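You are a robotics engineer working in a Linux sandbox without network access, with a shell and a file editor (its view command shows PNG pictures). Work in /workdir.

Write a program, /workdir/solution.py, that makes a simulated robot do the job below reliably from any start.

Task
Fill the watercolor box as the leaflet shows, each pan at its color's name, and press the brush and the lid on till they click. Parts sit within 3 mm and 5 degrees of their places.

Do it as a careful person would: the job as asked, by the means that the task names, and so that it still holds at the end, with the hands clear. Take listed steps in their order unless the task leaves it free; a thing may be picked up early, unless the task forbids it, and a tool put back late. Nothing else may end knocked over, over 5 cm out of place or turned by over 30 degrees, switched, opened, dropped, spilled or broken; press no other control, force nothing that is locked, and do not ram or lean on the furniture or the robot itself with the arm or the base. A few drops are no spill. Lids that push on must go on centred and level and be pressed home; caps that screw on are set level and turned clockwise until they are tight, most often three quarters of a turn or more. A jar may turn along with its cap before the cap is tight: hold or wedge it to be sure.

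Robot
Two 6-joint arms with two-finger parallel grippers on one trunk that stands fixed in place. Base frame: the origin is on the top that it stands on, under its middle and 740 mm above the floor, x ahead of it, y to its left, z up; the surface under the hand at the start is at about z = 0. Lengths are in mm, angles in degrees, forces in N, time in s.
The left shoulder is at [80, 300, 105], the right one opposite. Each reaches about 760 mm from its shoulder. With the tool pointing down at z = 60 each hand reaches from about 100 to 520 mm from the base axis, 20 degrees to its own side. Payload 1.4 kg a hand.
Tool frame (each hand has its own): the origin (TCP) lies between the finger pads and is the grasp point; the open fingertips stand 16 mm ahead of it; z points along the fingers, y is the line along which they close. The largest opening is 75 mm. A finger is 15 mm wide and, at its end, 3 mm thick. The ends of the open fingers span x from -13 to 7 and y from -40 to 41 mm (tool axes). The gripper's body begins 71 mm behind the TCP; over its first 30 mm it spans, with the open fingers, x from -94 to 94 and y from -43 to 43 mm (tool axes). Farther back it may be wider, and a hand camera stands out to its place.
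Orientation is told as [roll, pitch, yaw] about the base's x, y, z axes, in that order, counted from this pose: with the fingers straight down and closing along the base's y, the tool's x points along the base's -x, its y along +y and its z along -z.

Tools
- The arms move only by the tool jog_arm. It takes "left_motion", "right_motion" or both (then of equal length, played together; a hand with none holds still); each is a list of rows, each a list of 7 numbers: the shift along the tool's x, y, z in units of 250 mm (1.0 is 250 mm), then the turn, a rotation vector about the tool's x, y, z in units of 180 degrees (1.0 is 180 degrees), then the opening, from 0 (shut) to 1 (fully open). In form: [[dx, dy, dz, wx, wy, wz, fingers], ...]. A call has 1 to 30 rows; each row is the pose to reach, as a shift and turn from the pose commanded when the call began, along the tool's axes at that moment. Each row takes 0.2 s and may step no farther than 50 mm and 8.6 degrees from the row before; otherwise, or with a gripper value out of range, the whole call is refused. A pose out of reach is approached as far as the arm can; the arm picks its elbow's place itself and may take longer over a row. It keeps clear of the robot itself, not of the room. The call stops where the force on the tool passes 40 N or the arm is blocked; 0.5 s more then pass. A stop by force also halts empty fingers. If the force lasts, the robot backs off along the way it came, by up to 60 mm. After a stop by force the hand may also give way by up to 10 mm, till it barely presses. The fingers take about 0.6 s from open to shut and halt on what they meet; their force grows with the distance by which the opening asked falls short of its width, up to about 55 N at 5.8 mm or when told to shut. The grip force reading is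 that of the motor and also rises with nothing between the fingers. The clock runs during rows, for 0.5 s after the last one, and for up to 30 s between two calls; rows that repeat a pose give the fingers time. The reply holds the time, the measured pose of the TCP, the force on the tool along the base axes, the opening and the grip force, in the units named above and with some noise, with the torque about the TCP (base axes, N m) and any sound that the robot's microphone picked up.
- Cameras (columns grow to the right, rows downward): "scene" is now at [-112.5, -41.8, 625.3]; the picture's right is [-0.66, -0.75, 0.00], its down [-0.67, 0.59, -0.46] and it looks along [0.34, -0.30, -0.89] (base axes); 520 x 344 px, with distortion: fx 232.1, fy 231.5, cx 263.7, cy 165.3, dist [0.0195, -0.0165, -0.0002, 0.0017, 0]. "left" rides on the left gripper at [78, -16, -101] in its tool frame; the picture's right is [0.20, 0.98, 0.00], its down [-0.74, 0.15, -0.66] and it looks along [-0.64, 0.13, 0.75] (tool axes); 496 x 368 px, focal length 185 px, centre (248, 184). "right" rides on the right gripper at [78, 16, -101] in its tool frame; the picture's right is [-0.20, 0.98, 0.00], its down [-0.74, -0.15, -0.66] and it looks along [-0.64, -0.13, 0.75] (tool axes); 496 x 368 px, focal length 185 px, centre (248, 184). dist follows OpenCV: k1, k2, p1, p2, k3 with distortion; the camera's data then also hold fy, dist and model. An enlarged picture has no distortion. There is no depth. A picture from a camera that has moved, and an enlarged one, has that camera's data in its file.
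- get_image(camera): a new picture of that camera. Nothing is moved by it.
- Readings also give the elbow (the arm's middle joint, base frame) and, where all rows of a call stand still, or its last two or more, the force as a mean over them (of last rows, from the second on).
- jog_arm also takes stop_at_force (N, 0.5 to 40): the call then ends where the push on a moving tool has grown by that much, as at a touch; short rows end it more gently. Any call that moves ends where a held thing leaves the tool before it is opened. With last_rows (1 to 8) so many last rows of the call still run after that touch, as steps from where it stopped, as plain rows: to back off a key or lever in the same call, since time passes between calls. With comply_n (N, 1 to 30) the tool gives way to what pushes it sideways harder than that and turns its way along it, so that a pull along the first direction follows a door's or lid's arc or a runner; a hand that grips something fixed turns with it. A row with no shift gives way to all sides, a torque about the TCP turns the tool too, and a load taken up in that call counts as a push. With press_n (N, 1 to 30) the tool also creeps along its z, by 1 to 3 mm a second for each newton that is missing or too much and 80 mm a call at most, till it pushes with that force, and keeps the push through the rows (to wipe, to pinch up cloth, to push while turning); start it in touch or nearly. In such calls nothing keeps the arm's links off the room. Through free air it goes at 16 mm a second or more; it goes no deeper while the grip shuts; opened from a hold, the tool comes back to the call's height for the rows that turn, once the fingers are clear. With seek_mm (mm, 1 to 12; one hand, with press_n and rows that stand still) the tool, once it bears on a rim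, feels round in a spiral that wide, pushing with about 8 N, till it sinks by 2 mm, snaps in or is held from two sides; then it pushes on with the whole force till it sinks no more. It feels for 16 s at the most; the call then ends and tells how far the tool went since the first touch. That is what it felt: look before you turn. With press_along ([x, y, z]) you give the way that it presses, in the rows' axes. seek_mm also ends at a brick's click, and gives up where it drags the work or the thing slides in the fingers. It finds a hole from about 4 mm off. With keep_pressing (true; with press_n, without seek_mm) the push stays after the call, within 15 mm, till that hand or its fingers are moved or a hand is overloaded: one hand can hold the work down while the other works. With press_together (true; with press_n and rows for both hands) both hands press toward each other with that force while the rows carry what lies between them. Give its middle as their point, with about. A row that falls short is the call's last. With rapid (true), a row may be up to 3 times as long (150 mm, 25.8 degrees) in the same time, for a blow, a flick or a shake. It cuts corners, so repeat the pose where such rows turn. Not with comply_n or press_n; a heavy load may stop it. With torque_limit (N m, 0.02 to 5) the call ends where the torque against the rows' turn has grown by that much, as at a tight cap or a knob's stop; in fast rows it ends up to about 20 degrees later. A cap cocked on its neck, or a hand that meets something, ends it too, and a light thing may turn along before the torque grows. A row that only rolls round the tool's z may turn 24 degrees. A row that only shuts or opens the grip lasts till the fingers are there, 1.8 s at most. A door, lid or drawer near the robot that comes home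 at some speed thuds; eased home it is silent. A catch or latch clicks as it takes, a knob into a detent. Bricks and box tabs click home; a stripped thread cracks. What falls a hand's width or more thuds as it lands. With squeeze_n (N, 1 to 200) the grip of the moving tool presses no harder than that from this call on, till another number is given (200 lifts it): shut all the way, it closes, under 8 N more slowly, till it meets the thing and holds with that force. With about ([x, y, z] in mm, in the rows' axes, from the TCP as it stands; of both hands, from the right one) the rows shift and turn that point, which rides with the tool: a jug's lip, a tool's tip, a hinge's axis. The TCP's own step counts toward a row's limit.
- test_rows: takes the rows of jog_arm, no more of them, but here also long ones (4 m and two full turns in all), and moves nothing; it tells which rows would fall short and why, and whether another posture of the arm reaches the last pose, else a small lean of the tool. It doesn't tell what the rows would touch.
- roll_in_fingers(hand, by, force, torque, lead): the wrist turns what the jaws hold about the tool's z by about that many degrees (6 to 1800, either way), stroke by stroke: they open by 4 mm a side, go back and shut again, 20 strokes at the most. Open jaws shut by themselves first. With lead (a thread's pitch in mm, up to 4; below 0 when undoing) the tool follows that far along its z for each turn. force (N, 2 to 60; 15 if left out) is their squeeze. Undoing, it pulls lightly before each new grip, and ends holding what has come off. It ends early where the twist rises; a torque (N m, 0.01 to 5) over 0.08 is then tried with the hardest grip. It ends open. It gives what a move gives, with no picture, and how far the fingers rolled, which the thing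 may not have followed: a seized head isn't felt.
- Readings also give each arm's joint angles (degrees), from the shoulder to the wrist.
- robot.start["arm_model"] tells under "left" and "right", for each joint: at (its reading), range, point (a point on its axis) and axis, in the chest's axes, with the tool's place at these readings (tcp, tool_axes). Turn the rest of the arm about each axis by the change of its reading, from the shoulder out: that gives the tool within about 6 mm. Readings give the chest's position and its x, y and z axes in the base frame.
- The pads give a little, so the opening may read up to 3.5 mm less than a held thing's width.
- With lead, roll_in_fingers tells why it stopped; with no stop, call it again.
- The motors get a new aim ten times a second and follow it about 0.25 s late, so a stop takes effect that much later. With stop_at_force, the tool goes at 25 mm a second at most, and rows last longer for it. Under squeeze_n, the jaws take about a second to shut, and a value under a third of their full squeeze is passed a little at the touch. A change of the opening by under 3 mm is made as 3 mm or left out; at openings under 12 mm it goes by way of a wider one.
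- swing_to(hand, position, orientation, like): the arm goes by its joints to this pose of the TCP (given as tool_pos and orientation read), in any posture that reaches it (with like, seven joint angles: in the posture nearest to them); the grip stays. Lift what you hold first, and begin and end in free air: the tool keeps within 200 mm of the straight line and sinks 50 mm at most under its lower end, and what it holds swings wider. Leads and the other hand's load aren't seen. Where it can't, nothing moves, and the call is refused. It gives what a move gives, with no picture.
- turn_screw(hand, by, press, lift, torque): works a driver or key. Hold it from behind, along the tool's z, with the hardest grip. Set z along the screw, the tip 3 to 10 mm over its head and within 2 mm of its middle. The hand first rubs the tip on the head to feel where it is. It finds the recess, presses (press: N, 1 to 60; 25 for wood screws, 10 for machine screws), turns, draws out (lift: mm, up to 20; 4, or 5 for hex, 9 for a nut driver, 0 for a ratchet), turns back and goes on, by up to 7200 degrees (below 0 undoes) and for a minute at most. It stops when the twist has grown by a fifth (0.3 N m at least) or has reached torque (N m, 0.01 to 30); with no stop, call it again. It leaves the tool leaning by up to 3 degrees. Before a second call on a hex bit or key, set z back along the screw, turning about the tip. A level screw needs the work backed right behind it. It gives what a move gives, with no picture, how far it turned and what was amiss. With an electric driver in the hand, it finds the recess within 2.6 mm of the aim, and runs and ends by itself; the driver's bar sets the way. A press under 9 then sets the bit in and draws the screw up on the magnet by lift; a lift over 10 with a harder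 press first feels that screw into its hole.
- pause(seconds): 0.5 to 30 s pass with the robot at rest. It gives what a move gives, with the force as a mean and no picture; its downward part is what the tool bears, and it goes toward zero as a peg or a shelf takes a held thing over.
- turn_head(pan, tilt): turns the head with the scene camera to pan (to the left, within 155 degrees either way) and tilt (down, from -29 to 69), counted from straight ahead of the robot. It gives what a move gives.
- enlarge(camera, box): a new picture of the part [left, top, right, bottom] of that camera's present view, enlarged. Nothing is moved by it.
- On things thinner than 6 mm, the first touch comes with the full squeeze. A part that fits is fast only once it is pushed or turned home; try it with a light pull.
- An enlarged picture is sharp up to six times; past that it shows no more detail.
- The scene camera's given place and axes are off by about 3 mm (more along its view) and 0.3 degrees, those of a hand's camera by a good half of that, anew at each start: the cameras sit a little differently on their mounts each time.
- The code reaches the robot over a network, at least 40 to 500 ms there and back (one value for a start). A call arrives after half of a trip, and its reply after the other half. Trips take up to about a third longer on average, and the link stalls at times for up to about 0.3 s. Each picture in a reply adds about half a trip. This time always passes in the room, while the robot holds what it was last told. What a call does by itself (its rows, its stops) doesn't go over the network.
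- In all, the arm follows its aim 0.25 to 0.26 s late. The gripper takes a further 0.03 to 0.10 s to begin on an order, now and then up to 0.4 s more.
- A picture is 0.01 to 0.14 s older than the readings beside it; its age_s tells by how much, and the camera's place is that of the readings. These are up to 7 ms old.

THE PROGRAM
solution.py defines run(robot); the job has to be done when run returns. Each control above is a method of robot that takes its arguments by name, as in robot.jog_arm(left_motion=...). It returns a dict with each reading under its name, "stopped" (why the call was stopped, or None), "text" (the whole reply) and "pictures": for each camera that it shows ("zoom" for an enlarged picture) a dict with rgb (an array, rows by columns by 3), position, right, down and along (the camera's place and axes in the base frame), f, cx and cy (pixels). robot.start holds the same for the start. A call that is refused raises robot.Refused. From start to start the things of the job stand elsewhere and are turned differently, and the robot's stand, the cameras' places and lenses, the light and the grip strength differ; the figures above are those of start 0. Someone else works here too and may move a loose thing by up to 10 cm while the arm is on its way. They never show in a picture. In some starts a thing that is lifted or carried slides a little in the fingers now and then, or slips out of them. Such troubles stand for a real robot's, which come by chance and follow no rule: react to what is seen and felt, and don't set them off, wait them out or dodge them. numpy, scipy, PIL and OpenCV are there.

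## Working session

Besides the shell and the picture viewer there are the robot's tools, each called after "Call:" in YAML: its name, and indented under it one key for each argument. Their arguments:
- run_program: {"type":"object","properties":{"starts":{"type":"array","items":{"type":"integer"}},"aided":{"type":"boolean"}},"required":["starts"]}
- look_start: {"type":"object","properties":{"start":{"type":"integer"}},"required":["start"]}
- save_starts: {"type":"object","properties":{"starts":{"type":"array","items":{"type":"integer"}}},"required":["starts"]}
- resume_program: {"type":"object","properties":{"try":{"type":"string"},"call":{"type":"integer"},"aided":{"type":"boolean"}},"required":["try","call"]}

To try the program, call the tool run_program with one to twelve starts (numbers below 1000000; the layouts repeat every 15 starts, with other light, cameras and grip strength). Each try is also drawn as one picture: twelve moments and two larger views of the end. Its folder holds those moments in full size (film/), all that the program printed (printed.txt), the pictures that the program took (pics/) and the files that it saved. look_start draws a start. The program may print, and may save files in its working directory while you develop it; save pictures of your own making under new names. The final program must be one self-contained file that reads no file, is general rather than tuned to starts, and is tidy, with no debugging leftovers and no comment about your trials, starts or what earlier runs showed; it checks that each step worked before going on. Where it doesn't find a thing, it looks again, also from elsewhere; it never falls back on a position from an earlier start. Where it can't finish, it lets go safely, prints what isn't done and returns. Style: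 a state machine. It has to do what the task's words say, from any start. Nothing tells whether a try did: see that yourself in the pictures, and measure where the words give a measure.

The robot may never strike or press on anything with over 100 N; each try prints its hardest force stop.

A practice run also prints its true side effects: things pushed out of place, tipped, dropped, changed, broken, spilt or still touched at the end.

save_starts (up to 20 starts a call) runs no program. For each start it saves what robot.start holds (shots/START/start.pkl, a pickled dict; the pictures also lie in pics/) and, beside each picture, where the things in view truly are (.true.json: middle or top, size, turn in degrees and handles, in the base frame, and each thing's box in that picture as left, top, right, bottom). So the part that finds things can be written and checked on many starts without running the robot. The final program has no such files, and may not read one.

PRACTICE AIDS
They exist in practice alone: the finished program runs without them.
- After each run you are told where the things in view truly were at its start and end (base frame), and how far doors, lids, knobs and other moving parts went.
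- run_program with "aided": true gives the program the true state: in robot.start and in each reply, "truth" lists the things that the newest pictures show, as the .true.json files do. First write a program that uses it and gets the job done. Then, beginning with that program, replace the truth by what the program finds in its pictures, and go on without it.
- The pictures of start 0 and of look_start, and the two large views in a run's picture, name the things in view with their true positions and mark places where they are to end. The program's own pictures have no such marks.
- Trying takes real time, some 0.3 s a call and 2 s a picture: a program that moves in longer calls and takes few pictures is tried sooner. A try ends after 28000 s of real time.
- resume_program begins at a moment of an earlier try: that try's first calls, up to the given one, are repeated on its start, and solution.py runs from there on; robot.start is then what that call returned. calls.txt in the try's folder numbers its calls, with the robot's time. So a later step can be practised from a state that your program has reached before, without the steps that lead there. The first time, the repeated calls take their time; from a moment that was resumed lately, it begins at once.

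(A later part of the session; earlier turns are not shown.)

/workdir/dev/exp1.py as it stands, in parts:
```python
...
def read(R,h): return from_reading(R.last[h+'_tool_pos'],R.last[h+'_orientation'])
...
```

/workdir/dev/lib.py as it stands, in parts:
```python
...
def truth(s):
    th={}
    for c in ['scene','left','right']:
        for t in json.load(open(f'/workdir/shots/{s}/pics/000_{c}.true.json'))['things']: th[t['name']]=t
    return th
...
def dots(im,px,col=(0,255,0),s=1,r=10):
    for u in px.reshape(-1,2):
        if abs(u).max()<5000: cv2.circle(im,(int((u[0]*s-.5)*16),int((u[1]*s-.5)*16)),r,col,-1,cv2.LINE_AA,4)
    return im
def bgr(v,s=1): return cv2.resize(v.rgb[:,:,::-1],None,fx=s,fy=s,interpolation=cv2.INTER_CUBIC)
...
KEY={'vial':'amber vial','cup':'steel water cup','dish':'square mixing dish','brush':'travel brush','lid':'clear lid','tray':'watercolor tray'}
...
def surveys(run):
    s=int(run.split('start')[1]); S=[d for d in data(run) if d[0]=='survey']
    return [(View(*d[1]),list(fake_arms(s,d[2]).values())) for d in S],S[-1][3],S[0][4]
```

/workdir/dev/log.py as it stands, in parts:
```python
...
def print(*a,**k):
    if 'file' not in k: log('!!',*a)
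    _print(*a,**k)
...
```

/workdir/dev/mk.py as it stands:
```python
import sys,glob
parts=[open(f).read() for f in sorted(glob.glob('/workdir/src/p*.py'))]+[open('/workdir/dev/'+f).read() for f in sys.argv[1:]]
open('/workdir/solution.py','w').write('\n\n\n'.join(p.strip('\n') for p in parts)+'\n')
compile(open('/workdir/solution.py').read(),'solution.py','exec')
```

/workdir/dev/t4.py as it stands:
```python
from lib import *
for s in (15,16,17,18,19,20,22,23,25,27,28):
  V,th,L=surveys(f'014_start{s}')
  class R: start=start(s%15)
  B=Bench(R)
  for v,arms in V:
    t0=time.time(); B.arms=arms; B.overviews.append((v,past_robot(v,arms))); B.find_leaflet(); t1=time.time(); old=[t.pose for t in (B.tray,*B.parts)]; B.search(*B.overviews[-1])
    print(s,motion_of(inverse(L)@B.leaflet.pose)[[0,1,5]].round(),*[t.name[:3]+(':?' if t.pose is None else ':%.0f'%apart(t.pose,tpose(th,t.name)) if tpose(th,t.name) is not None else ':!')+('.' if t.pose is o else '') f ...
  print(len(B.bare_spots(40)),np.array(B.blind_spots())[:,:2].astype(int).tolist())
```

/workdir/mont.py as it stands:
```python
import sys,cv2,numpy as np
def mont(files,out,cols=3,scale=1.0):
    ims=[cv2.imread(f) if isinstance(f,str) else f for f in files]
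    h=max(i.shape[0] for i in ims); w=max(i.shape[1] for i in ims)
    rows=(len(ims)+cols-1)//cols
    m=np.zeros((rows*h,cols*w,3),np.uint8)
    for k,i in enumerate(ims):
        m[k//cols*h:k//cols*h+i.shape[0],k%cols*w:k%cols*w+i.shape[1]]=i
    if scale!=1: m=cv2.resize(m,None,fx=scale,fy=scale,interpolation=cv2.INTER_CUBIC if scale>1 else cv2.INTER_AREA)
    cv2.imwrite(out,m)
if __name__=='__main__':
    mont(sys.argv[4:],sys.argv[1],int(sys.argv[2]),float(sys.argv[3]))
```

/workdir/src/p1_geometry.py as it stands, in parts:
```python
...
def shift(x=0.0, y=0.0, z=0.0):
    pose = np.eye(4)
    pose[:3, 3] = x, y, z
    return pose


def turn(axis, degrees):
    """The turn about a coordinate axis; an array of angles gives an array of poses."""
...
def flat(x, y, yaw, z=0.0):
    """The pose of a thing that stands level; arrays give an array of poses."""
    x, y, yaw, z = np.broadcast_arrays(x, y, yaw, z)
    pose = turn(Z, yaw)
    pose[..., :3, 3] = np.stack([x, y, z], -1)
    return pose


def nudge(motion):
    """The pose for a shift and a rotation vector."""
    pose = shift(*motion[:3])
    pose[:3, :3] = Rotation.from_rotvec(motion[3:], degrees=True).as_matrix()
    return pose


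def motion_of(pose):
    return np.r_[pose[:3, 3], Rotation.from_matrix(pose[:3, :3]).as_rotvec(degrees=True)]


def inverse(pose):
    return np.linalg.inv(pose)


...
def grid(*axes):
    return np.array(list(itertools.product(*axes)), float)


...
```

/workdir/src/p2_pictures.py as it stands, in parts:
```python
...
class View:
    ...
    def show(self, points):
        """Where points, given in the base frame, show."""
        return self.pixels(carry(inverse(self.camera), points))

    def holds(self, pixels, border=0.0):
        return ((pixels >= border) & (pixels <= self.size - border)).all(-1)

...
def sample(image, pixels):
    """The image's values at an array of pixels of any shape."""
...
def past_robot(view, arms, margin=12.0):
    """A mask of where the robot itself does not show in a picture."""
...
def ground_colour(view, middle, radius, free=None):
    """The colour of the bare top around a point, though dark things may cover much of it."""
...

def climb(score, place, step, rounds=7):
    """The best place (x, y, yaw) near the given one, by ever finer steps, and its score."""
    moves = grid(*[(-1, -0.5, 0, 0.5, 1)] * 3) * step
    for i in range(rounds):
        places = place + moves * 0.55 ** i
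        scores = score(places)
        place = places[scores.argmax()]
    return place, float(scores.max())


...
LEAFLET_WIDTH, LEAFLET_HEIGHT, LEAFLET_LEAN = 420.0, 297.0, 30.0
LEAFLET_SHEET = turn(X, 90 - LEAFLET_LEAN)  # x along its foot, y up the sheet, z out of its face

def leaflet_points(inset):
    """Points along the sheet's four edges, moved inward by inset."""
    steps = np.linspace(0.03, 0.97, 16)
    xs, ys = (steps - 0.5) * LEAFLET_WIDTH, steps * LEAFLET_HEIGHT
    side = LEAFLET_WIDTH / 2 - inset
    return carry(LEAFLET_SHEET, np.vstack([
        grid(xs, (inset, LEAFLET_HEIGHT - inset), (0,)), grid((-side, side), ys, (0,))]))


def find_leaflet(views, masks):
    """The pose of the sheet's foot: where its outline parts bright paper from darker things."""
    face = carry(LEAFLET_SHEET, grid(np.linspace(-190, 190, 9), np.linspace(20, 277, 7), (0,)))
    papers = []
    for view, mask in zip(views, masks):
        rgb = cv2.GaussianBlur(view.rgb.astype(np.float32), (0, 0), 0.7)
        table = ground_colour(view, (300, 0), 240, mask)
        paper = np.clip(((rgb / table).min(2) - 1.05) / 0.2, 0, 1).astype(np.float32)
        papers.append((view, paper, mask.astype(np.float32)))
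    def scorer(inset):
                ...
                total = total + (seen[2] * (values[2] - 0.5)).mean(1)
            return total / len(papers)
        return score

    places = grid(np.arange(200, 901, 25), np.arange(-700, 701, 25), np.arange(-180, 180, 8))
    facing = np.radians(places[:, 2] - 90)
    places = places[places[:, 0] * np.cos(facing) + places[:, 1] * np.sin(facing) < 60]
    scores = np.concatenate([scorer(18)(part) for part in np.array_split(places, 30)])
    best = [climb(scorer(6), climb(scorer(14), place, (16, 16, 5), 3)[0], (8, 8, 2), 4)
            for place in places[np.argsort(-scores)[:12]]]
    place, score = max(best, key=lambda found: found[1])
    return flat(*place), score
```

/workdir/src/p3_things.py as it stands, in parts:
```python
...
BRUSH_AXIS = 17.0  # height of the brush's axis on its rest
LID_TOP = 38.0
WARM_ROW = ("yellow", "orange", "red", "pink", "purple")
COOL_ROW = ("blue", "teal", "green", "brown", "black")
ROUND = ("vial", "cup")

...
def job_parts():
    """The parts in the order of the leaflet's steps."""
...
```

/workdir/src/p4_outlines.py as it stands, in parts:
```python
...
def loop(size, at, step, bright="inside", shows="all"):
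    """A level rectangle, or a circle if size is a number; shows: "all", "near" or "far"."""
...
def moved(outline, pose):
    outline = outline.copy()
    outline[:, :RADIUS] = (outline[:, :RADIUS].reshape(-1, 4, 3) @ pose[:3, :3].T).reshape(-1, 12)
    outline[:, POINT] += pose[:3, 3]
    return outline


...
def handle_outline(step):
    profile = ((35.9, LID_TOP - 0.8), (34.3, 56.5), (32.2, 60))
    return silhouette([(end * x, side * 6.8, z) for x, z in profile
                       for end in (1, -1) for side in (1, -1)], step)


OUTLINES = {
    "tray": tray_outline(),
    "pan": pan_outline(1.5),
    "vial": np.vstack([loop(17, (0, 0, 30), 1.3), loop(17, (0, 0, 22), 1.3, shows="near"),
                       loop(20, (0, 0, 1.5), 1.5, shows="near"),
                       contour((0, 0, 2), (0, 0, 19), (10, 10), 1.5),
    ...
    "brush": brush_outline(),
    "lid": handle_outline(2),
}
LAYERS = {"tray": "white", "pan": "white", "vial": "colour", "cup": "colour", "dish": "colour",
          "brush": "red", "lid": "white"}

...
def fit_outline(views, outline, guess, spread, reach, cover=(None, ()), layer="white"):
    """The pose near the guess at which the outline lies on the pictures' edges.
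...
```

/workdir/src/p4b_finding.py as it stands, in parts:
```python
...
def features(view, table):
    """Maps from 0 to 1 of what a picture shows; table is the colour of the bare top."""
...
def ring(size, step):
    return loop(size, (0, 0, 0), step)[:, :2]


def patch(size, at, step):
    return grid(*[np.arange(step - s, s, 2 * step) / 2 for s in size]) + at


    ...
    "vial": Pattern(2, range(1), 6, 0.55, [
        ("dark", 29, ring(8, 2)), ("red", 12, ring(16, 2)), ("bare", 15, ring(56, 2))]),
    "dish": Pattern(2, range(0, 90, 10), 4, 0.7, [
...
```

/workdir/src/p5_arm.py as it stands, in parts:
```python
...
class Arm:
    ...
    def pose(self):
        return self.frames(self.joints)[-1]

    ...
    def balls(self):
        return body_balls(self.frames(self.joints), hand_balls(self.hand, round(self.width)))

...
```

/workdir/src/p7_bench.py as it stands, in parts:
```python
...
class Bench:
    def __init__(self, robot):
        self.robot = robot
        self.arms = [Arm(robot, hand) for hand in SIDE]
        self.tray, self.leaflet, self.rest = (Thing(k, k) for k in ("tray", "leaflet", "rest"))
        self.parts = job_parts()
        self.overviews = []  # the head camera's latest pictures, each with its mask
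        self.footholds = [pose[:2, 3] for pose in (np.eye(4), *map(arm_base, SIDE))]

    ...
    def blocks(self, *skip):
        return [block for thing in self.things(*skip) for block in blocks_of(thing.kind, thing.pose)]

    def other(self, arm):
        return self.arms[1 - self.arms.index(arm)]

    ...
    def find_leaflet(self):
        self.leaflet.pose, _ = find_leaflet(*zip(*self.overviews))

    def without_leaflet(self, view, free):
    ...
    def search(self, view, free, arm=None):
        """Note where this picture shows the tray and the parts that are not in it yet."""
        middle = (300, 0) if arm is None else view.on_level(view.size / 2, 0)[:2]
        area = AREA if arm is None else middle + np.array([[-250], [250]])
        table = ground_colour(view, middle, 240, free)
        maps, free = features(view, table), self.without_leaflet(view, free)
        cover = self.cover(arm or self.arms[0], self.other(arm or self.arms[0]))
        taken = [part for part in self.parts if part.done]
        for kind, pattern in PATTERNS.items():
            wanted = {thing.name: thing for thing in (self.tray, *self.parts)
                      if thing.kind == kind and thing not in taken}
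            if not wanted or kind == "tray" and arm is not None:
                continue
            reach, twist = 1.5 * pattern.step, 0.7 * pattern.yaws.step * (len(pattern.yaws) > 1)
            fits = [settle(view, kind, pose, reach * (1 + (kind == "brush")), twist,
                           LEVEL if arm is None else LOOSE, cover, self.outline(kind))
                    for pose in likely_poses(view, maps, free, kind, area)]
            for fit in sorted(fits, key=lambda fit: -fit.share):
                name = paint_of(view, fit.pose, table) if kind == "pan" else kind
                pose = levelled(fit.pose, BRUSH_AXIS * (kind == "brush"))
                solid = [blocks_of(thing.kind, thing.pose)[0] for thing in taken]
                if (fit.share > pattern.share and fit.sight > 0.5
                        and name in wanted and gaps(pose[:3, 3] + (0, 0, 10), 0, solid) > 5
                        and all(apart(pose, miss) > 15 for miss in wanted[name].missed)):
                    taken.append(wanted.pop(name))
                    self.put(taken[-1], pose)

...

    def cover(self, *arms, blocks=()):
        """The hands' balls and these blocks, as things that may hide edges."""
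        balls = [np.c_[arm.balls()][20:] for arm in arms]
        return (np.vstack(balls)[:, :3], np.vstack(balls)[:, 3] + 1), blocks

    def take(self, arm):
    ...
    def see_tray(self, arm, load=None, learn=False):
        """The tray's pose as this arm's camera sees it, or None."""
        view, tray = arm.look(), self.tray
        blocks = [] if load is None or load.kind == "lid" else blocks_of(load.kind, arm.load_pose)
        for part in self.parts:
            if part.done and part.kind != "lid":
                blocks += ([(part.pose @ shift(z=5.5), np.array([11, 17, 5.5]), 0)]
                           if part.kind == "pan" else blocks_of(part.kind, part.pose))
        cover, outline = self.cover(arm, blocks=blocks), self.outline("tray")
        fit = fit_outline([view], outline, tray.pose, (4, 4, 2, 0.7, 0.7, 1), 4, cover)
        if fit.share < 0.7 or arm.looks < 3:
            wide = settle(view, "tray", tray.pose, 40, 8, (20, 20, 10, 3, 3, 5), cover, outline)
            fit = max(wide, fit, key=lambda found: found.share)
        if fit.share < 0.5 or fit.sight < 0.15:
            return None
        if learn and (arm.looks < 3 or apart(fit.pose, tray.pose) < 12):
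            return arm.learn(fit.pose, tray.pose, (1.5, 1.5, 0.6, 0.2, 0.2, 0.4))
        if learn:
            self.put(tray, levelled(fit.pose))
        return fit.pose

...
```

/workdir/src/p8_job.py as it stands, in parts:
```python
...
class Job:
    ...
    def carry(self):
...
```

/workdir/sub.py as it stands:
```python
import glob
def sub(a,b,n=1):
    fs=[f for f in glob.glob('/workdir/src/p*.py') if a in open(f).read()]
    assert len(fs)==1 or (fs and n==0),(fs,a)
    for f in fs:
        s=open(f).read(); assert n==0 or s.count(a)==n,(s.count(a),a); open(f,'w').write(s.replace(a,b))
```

View /workdir/pics/m.png

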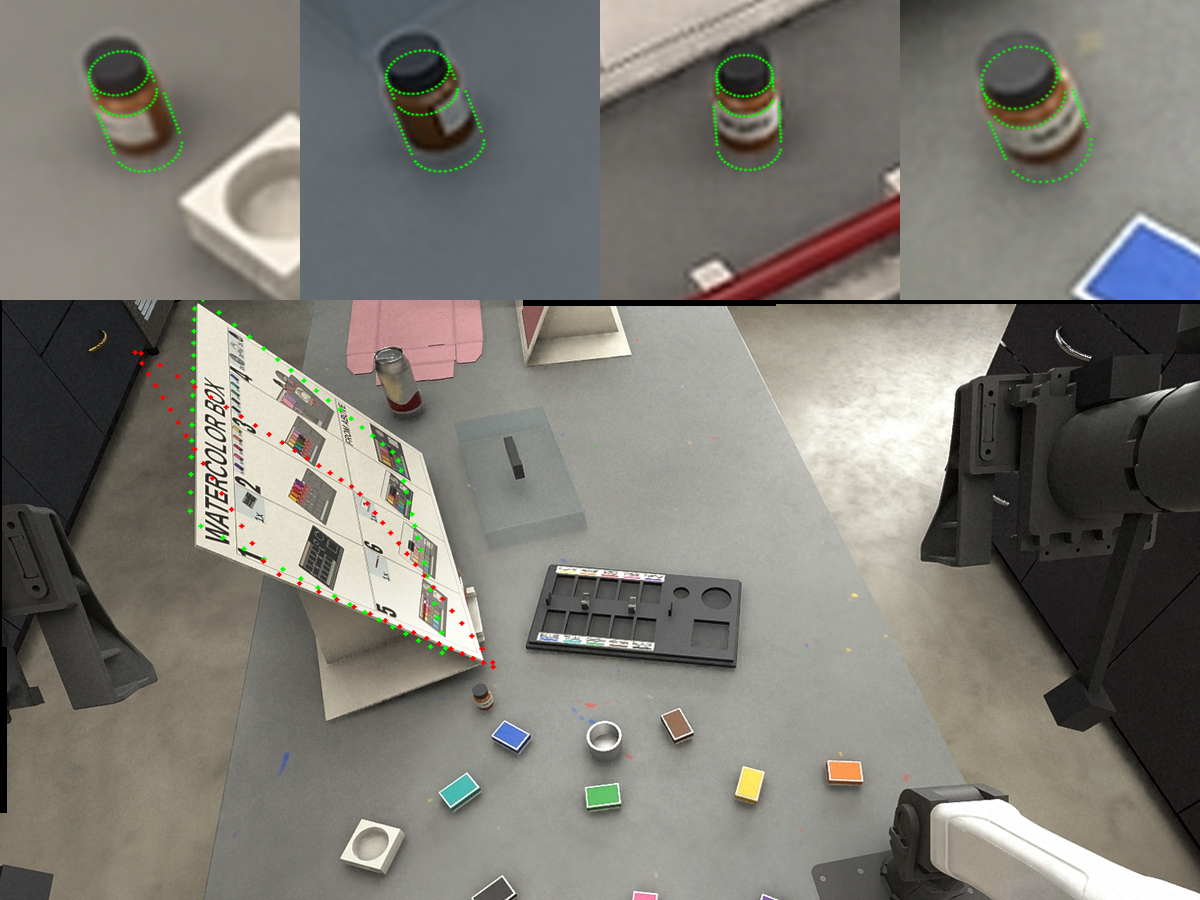

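```bash
cd /workdir; python3 - <<'E'
from sub import sub
sub('("dark", 29, ring(8, 2)), ("red", 12, ring(16, 2))','("dark", 30, ring(11, 2)), ("red", 18, ring(18, 2))')
sub('''    best = [climb(scorer(6), climb(scorer(14), place, (16, 16, 5), 3)[0], (8, 8, 2), 4)
            for place in places[np.argsort(-scores)[:12]]]
    place, score = max(best, key=lambda found: found[1])
    return flat(*place), score
''','''    poses = [flat(*climb(scorer(14), place, (16, 16, 5), 3)) for place in places[np.argsort(-scores)[:30]]]
    sheet = moved(loop((LEAFLET_WIDTH, LEAFLET_HEIGHT), (0, LEAFLET_HEIGHT / 2, 0), 6), LEAFLET_SHEET)
    view, paper, free = papers[-1]
    view.layers["paper", 0] = 2 * paper
    fits = [fit_outline([view], sheet, pose, (20, 20, 3, 2, 2, 5), 25, (balls, ()), "paper") for pose in poses]
    return max(fits, key=lambda fit: fit.share*fit.sight)
''')
sub("    return place, float(scores.max())\n","    return place\n")
sub('"""The best place (x, y, yaw) near the given one, by ever finer steps, and its score."""','"""The best place (x, y, yaw) near the given one, by ever finer steps."""')
sub('def find_leaflet(views, masks):','def find_leaflet(views, masks, balls, layer):')
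sub('''    view.layers["paper", 0] = 2 * paper
''','')
sub('(balls, ()), "paper")','(balls, ()), layer)')
E
cd dev; cat > t5.py <<'E'
from lib import *
ims=[]
for s in (15,16,17,18,19,20,22,23,25,27,28):
  V,th,L=surveys(f'014_start{s}')
  for v,arms in V:
    b=np.vstack([np.c_[a.balls()] for a in arms]); t0=time.time()
    f=find_leaflet([v],[past_robot(v,arms)],(b[:,:3],b[:,3]+10),'white'); print(s,'%.2f %.2f'%(f.share,f.sight),motion_of(inverse(L)@f.pose),'%.1f'%(time.time()-t0))
  ims.append(cv2.resize(dots(bgr(v),v.show(carry(f.pose,leaflet_points(0))),(0,0,255),r=50),(400,268),interpolation=cv2.INTER_AREA))
mont(ims,'/workdir/pics/m.png',4)
E
python3 t5.py
```

```text
15 0.99 0.60 [ 3.89 -8.51  7.43  0.45  0.04  0.61] 3.1
15 0.91 0.65 [ 3.93 -8.15  7.27  0.55  0.02  0.58] 3.0
16 0.95 0.61 [-9.92 -1.23  6.85 -0.38 -0.16  0.07] 3.1
16 1.00 0.39 [-2.92 -1.81  0.13 -0.04  0.17  0.07] 3.1
17 0.99 0.98 [-14.44 -10.56  12.75  -0.28   0.09   1.71] 3.3
17 0.98 0.98 [-14.53 -10.58  12.75  -0.28   0.09   1.72] 3.3
18 0.96 0.56 [ 2.51  1.47  0.36 -0.06  0.06  0.72] 3.1
18 0.96 0.56 [ 2.54  1.66  0.25 -0.    0.05  0.72] 3.2
19 1.00 0.97 [-11.09  -3.     9.36  -0.01   0.69   0.54] 3.3
19 1.00 0.97 [-11.08  -3.     9.37  -0.01   0.69   0.54] 3.3
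20 1.00 0.69 [ 1.25 -7.61 10.54  0.53  0.27 -0.11] 3.3
20 1.00 0.69 [ 1.3  -7.59 10.52  0.54  0.28 -0.08] 3.2
22 0.97 0.97 [-10.35  -4.56   8.16   0.19   0.36   0.99] 3.2
22 0.96 0.97 [-10.34  -4.6    8.19   0.19   0.36   1.  ] 3.2
23 1.00 0.61 [ 0.11 -0.09  4.42 -0.09 -0.04  1.58] 2.6
23 1.00 0.79 [ 0.29 -1.16  5.88 -2.44  0.07  1.77] 1.8
25 0.67 1.00 [-10.76 -38.44  -8.17  -5.38  -2.11   0.19] 2.0
25 0.65 1.00 [-10.87 -38.45  -8.12  -5.38  -2.11   0.18] 2.2
27 0.95 0.70 [ 0.49 -4.55  8.06  1.16  0.08  0.18] 2.1
27 0.80 0.85 [-1.18 -2.54  6.14 -1.05  1.29  1.38] 2.5
28 0.97 0.45 [ 4.02 -2.22 -0.17 -0.07 -0.34  0.54] 2.1
28 0.99 0.44 [ 4.09 -1.97 -0.21 -0.11 -0.36  0.52] 1.8
```

View /workdir/pics/m.png

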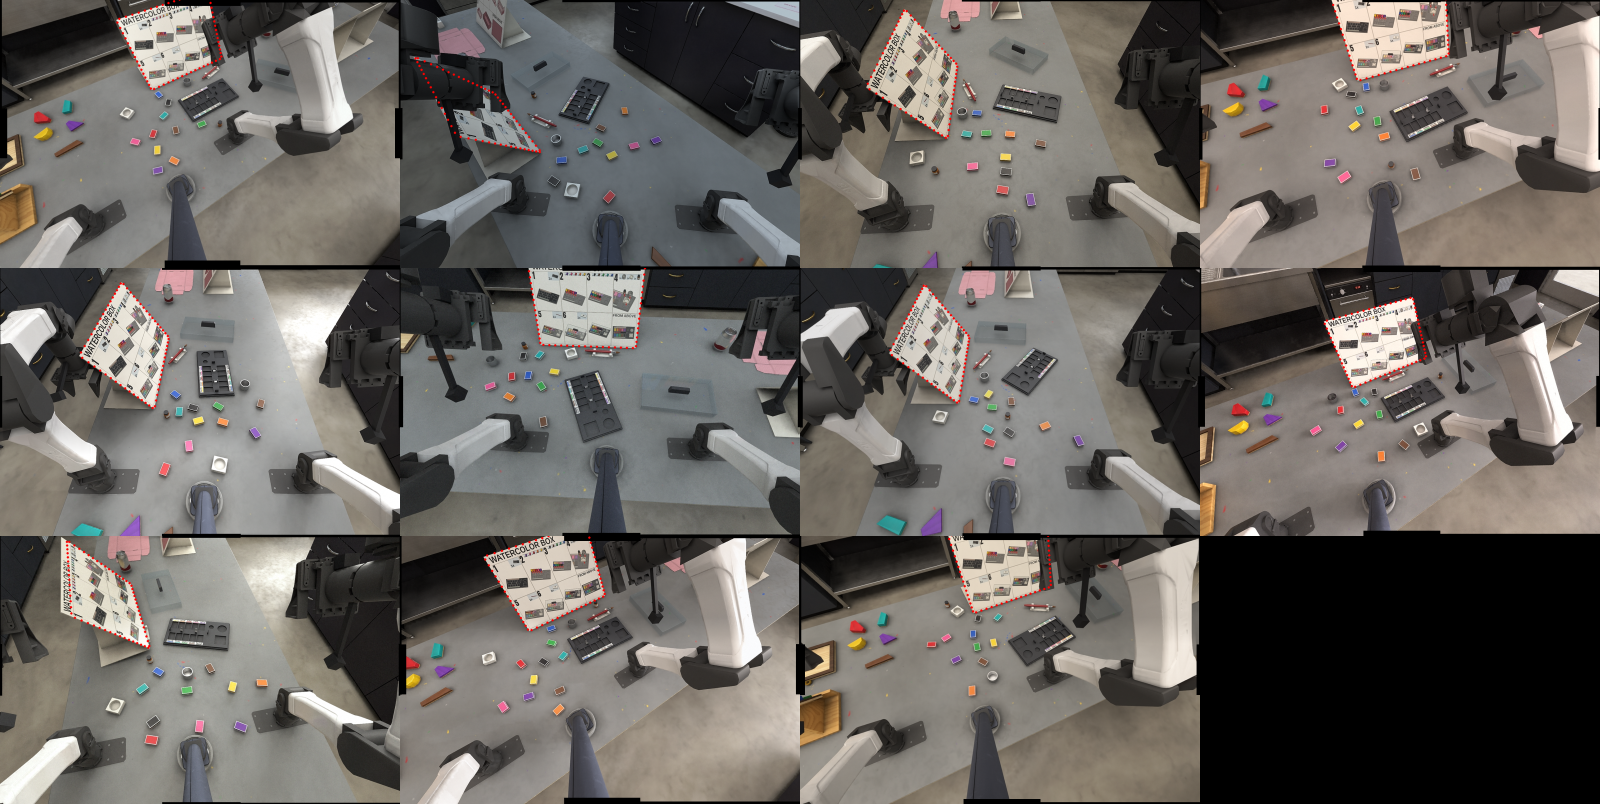

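```bash
cd /workdir/dev; python3 - <<'E'
from lib import *
for s in (2,10,5):
    th=truth(s); print([ (k,v) for k,v in th.items() if 'pan' not in k and k not in KEY.values()])
E
cat > t5.py <<'E'
from lib import *
import lib
for W,H,z in ((420,297,0),(426,303,0),(428,305,0),(430,307,0)):
  out=[]
  for s in (17,19,20,22,25):
    V,th,L=surveys(f'014_start{s}'); v,arms=V[1]
    b=np.vstack([np.c_[a.balls()] for a in arms]); sheet=moved(loop((W,H),(0,H/2,0),6),LEAFLET_SHEET)
    f=max((fit_outline([v],sheet,L@turn(X,a),(20,20,20,3,3,5),20,((b[:,:3],b[:,3]+10),())) for a in (0,-7,7)),key=lambda f:f.share); out.append('%.2f %s'%(f.share,motion_of(inverse(L)@f.pose).round(1)))
  print(W,H,*out)
E
python3 t5.py
```

```text
[]
[('leaflet', {'name': 'leaflet', 'centre': [588.0, 252.0, 143.0], 'size': [420.0, 193.0, 265.0], 'yaw': 10.0, 'tilt': 7, 'foot_top_z': [0.0, 286.0]})]
[('wine can', {'name': 'wine can', 'centre': [510.0, -475.0, 48.0], 'size': [53.0, 53.0, 95.0], 'yaw': 90.0, 'tilt': 0, 'foot_top_z': [0.0, 95.0], 'box': [114, 176, 172, 241]})]
420 297 0.98 [-14.8 -10.7  12.9  -0.3   0.1   1.7] 1.00 [-11.3  -3.1   9.5  -0.    0.7   0.6] 1.00 [ 1.3 -8.1 11.   0.4  0.2 -0.2] 0.96 [-10.5  -4.7   8.3   0.2   0.4   1. ] 0.47 [ 48.1  15.2 -26.7   0.9  -2.1  -0.9]
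426 303 1.00 [-3.3 -6.8  0.7 -0.2 -0.   1.6] 1.00 [-0.1  0.8 -2.8  0.1  0.5  0.4] 1.00 [-0.1  0.2  2.3  0.3  0.2 -0.2] 0.97 [ 1.3 -1.1 -4.   0.2  0.2  0.9] 0.43 [ 26.5  12.9 -22.3   2.8  -1.4  -0.5]
428 305 1.00 [ 0.5 -5.5 -3.3 -0.2 -0.1  1.5] 1.00 [ 3.6  2.  -6.9  0.1  0.5  0.4] 1.00 [-0.5  3.  -0.7  0.4  0.2 -0.2] 0.99 [ 5.2  0.1 -8.1  0.3  0.2  0.8] 0.42 [ 28.   12.6 -23.9   3.   -1.6  -0.5]
430 307 1.00 [ 4.3 -4.2 -7.4 -0.2 -0.2  1.5] 1.00 [  7.3   3.3 -11.    0.1   0.4   0.3] 1.00 [-1.   5.8 -3.6  0.4  0.2 -0.1] 0.98 [  9.1   1.3 -12.2   0.3   0.1   0.8] 0.42 [ 33.6  13.5 -27.4   3.3  -1.9  -0.7]
```

```bash
cd /workdir; python3 - <<'E'
from sub import sub
s=open('src/p2_pictures.py').read()
a=s.index('def climb('); b=s.index('def leaflet_points')
s=s[:a].rstrip('\n')+'\n'; open('src/p2_pictures.py','w').write(s)
sub('''LID_TOP = 38.0
''','''LID_TOP = 38.0
LEAFLET_WIDTH, LEAFLET_HEIGHT = 421.0, 303.0
LEAFLET_SHEET = turn(X, 60)  # on its stand: x along its foot, y up the sheet, z out of its face
''')
sub('''    "lid": handle_outline(2),
''','''    "lid": handle_outline(2),
    "leaflet": moved(loop((LEAFLET_WIDTH, LEAFLET_HEIGHT), (0, LEAFLET_HEIGHT / 2, 0), 6),
                     LEAFLET_SHEET),
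''')
open('src/p4b_finding.py','a').write('''

def find_leaflet(view, free, cover):
    """The fit of the leaflet's sheet: bright paper with darker things around it."""
    paper = features(view, ground_colour(view, (300, 0), 240, free))["light"]
    face, inner, outer = (carry(LEAFLET_SHEET @ shift(0, LEAFLET_HEIGHT / 2), np.pad(points, ((0, 0), (0, 1))))
                          for points in (patch((400, 280), (0, 0), 45), ring((385, 265), 30),
                                         ring((455, 335), 30)))

    def score(poses):
        total = 0
        for points, weight, level in ((face, 1, 0.5), (inner, 1.5, 0.5), (outer, -1, 0.25)):
            pixels = view.show(carry(poses, points))
            seen = sample(free, pixels) * view.holds(pixels)
            total = total + weight * (seen * (sample(paper, pixels) - level)).mean(1)
        return total

    def fit(pose):
        return fit_outline([view], OUTLINES["leaflet"], pose, (20, 20, 3, 2, 2, 5), 22, cover)

    def merit(found):
        return found.share ** 2 * found.sight + score(found.pose[None])[0] / 3

    poses = flat(*grid(np.arange(200, 901, 25), np.arange(-700, 701, 25), np.arange(0, 360, 8)).T)
    poses = poses[(poses[:, :3, 1] * poses[:, :3, 3]).sum(1) > -60]  # those that face the robot
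    scores = np.concatenate([score(part) for part in np.array_split(poses, 30)])
    best = max(map(fit, poses[np.argsort(-scores)[:30]]), key=merit)
    for motion in np.random.default_rng(0).normal(size=(60, 6)) * (15, 15, 8, 4, 3, 3):
        if best.share < 0.9:  # it may stand askew
            best = max(best, fit(best.pose @ nudge(motion)), key=merit)
    return best
''')
sub('''        self.leaflet.pose, _ = find_leaflet(*zip(*self.overviews))
''','''        """Find the leaflet in the newest picture of the head camera."""
        fit = find_leaflet(*self.overviews[-1], (self.balls(*self.arms, margin=10), ()))
        if fit.share * fit.sight > self.leaflet_merit:
            self.leaflet.pose, self.leaflet_merit = fit.pose, fit.share * fit.sight
''')
sub('''        self.parts = job_parts()
''','''        self.parts = job_parts()
        self.leaflet_merit = -1.0  # how well the leaflet showed when its pose was taken
''')
sub('''    def cover(self, *arms, blocks=()):
        """The hands' balls and these blocks, as things that may hide edges."""
        balls = [np.c_[arm.balls()][20:] for arm in arms]
        return (np.vstack(balls)[:, :3], np.vstack(balls)[:, 3] + 1), blocks
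''','''    def balls(self, *arms, margin=0.0):
        balls = np.vstack([np.c_[arm.balls()] for arm in arms])
        return balls[:, :3], balls[:, 3] + margin

    def cover(self, arm, blocks=()):
        """What may hide edges from an arm's camera: its hand, and these blocks."""
        middles, radii = self.balls(arm, margin=1)
        return (middles[20:], radii[20:]), blocks
''')
sub("        cover = self.cover(arm or self.arms[0], self.other(arm or self.arms[0]))\n","        cover = (self.balls(*self.arms, margin=5), ()) if arm is None else self.cover(arm)\n")
sub("self.cover(arm, blocks=blocks)","self.cover(arm, blocks)")
E
cd dev; cat > t5.py <<'E'
from lib import *
for s in (15,16,17,18,19,20,22,23,25,27,28):
  V,th,L=surveys(f'014_start{s}'); out=[]
  for v,arms in V:
    b=np.vstack([np.c_[a.balls()] for a in arms]); t0=time.time()
    f=find_leaflet(v,past_robot(v,arms),((b[:,:3],b[:,3]+10),())); out.append('%.2f %.2f %s %.1f'%(f.share,f.sight,motion_of(inverse(L)@f.pose).round(1),time.time()-t0))
  print(s,*out)
E
python3 t5.py; sed -i 's/B.overviews.append((v,past_robot(v,arms))); B.find_leaflet()/B.overviews.append((v,past_robot(v,arms))); B.leaflet.pose=L/; s/motion_of(inverse(L)@B.leaflet.pose)\[\[0,1,5\]\].round(),//; /bare_spots/d' t4.py; python3 t4.py
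```

```text
15 0.99 0.61 [ 5.8  2.1 -3.8 -1.1  0.1  0.6] 1.2 0.92 0.65 [ 5.9  3.2 -4.8  0.6 -0.2  0.3] 1.1
16 0.97 0.62 [-10.4  -1.3   1.9   0.4   0.6   0.2] 1.1 1.00 0.38 [-0.5 -1.9 -0.4  0.3 -0.5  0.1] 1.1
17 1.00 0.97 [-5.1 -7.2  1.6 -0.  -0.4  1.3] 1.1 1.00 0.97 [-5.3 -7.3  1.6 -0.  -0.4  1.3] 1.2
18 0.96 0.55 [ 2.9  2.3 -0.6 -0.2  0.2  0.8] 1.0 0.96 0.55 [ 2.9  2.4 -0.6 -0.2  0.1  0.8] 1.1
19 1.00 0.94 [-2.1  0.4 -1.9  0.3  0.2  0.1] 1.2 1.00 0.94 [-2.   0.4 -1.9  0.3  0.2  0.1] 1.3
20 1.00 0.68 [ 1.  -6.3  9.2  0.5  0.3 -0.1] 1.1 1.00 0.68 [ 1.1 -6.3  9.1  0.5  0.3 -0.1] 1.1
22 0.97 0.95 [-0.7 -1.5 -3.   0.4 -0.1  0.6] 1.2 0.97 0.96 [-0.8 -1.5 -3.   0.5 -0.1  0.6] 1.2
23 1.00 0.62 [ 1.3 10.1 -6.9 -2.1  0.   1.6] 1.2 1.00 0.80 [ 1.1 11.7 -8.5  0.5 -0.1  1.5] 1.1
25 0.97 1.00 [-40.  -40.   21.1  -6.8  -0.    0.3] 1.3 0.97 1.00 [-40.5 -40.   21.3  -6.7  -0.    0.3] 1.3
27 1.00 0.69 [ 0.4  6.4 -3.6  0.4 -0.1  0. ] 1.1 0.99 0.84 [ 0.4  6.2 -3.3 -0.  -0.2 -0.1] 1.1
28 0.98 0.45 [ 4.7 -2.7  0.3  0.3 -0.6  0.3] 1.1 0.99 0.44 [ 4.6 -2.3  0.1  0.1 -0.4  0.4] 1.1
15 tra:?. ora:2 pin:4 yel:3 red:4 pur:2 tea:4 bro:4 blu:5 gre:3 bla:5 via:3 dis:6 cup:6 bru:6 lid:9 0 9
15 tra:5 ora:2 pin:4 yel:3 red:4 pur:2 tea:4 bro:4 blu:5 gre:3 bla:5 via:3 dis:6 cup:7 bru:6 lid:9. 0 9
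16 tra:7 ora:5 pin:3 yel:2 red:2 pur:3 tea:4 bro:4 blu:4 gre:3 bla:4 via:?. dis:3 cup:6 bru:?. lid:?. 0 10
16 tra:7 ora:5 pin:3 yel:2 red:2 pur:3 tea:4 bro:4 blu:4 gre:3 bla:4 via:18 dis:3 cup:6 bru:8 lid:15 0 10
17 tra:3 ora:3 pin:3 yel:3 red:3 pur:3 tea:3 bro:3 blu:3 gre:3 bla:3 via:4 dis:4 cup:5 bru:3 lid:2 0 11
17 tra:3 ora:3 pin:3 yel:3 red:3 pur:3 tea:3 bro:3 blu:3 gre:3 bla:3 via:4 dis:4 cup:3 bru:3 lid:2 0 11
18 tra:5 ora:3 pin:2 yel:3 red:4 pur:2 tea:5 bro:2 blu:5 gre:4 bla:5 via:3 dis:5 cup:5 bru:5 lid:9 0 11
18 tra:5 ora:3 pin:2 yel:3 red:4 pur:2 tea:5 bro:2 blu:5 gre:4 bla:5 via:3 dis:6 cup:5 bru:8 lid:9. 0 11
19 tra:9 ora:7 pin:6 yel:7 red:6 pur:7 tea:7 bro:8 blu:8 gre:7 bla:8 via:7 dis:6 cup:9 bru:12 lid:17 0 11
19 tra:9 ora:7 pin:6 yel:7 red:6 pur:7 tea:7 bro:8 blu:8 gre:7 bla:8 via:7 dis:6 cup:9 bru:12 lid:17 0 12
20 tra:2 ora:5 pin:6 yel:5 red:7 pur:?. tea:6 bro:3 blu:6 gre:5 bla:7 via:7 dis:5 cup:8 bru:6 lid:2 0 11
20 tra:2 ora:5 pin:6 yel:5 red:7 pur:?. tea:6 bro:3 blu:6 gre:5 bla:7 via:7 dis:6 cup:9 bru:6 lid:2 0 10
22 tra:7 ora:6 pin:5 yel:4 red:4 pur:8 tea:5 bro:6 blu:3 gre:5 bla:5 via:5 dis:3 cup:4 bru:6 lid:10 0 10
22 tra:7 ora:6 pin:5 yel:4 red:4 pur:8 tea:5 bro:6 blu:3 gre:5 bla:5 via:5 dis:3 cup:4 bru:6 lid:10 0 10
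23 tra:?. ora:2 pin:6 yel:5 red:6 pur:4 tea:5 bro:2 blu:7 gre:5 bla:6 via:?. dis:3 cup:8 bru:9 lid:13 0 10
23 tra:5 ora:2 pin:6 yel:5 red:6 pur:4 tea:5 bro:2 blu:7 gre:5 bla:6 via:?. dis:3 cup:8 bru:9 lid:11 0 9
25 tra:6 ora:3 pin:4 yel:5 red:5 pur:3 tea:6 bro:4 blu:6 gre:5 bla:6 via:6 dis:6 cup:5 bru:?. lid:11 0 10
25 tra:6 ora:3 pin:4 yel:5 red:5 pur:3 tea:6 bro:4 blu:6 gre:5 bla:6 via:6 dis:6. cup:5 bru:?. lid:11 0 11
27 tra:7 ora:6 pin:7 yel:7 red:8 pur:7 tea:8 bro:7 blu:10 gre:8 bla:8 via:16 dis:10 cup:9 bru:9 lid:?. 0 12
27 tra:7 ora:6 pin:7 yel:7 red:8 pur:7 tea:8 bro:7 blu:10 gre:8 bla:8 via:16. dis:10 cup:9 bru:9 lid:?. 0 13
28 tra:?. ora:4 pin:4 yel:5 red:4 pur:3 tea:6 bro:4 blu:5 gre:4 bla:6 via:7 dis:8 cup:4 bru:7 lid:11 0 14
28 tra:6 ora:4 pin:4 yel:5 red:4 pur:3 tea:6 bro:4 blu:5 gre:4 bla:6 via:7 dis:8 cup:4 bru:8 lid:11. 0 14
```

```bash
cd /workdir; python3 - <<'E'
from sub import sub
sub("            reach, twist = 1.5 * pattern.step, 0.7 * pattern.yaws.step * (len(pattern.yaws) > 1)\n","            reach, twist = 4 if kind == \"pan\" else 12, 0 if kind in ROUND else 0.7 * pattern.yaws.step\n")
sub("reach * (1 + (kind == \"brush\")), twist","reach, twist")
E
cd dev; sed -i 's/for s in (15,16,17,18,19,20,22,23,25,27,28)/for s in (16,23,25,27,28)/' t4.py; python3 t4.py; python3 mk.py log.py
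```

```text
16 tra:7 ora:5 pin:3 yel:2 red:2 pur:3 tea:4 bro:4 blu:4 gre:3 bla:4 via:9 dis:3 cup:6 bru:?. lid:?. 0 18
16 tra:7 ora:5 pin:3 yel:2 red:2 pur:3 tea:4 bro:4 blu:4 gre:3 bla:4 via:9 dis:3 cup:6 bru:8 lid:15 0 18
23 tra:?. ora:2 pin:6 yel:5 red:6 pur:4 tea:5 bro:2 blu:7 gre:5 bla:6 via:?. dis:3 cup:8 bru:9 lid:11 0 17
23 tra:5 ora:2 pin:6 yel:5 red:6 pur:4 tea:5 bro:2 blu:7 gre:5 bla:6 via:8 dis:3 cup:8 bru:9 lid:11 0 13
25 tra:6 ora:3 pin:4 yel:5 red:5 pur:3 tea:6 bro:4 blu:6 gre:5 bla:6 via:6 dis:6 cup:5 bru:?. lid:12 0 13
25 tra:6 ora:3 pin:4 yel:5 red:5 pur:3 tea:6 bro:4 blu:6 gre:5 bla:6 via:6 dis:6. cup:5 bru:?. lid:12 0 13
27 tra:7 ora:6 pin:7 yel:7 red:8 pur:7 tea:8 bro:7 blu:10 gre:8 bla:8 via:9 dis:10 cup:9 bru:9 lid:?. 0 11
27 tra:7 ora:6 pin:7 yel:7 red:8 pur:7 tea:8 bro:7 blu:10 gre:8 bla:8 via:10 dis:10 cup:9 bru:9 lid:?. 0 11
28 tra:?. ora:4 pin:4 yel:5 red:4 pur:3 tea:6 bro:4 blu:5 gre:4 bla:6 via:7 dis:8 cup:4 bru:7 lid:10 0 11
28 tra:6 ora:4 pin:4 yel:5 red:4 pur:3 tea:6 bro:4 blu:5 gre:4 bla:6 via:7 dis:8 cup:4 bru:8 lid:10. 0 11
```

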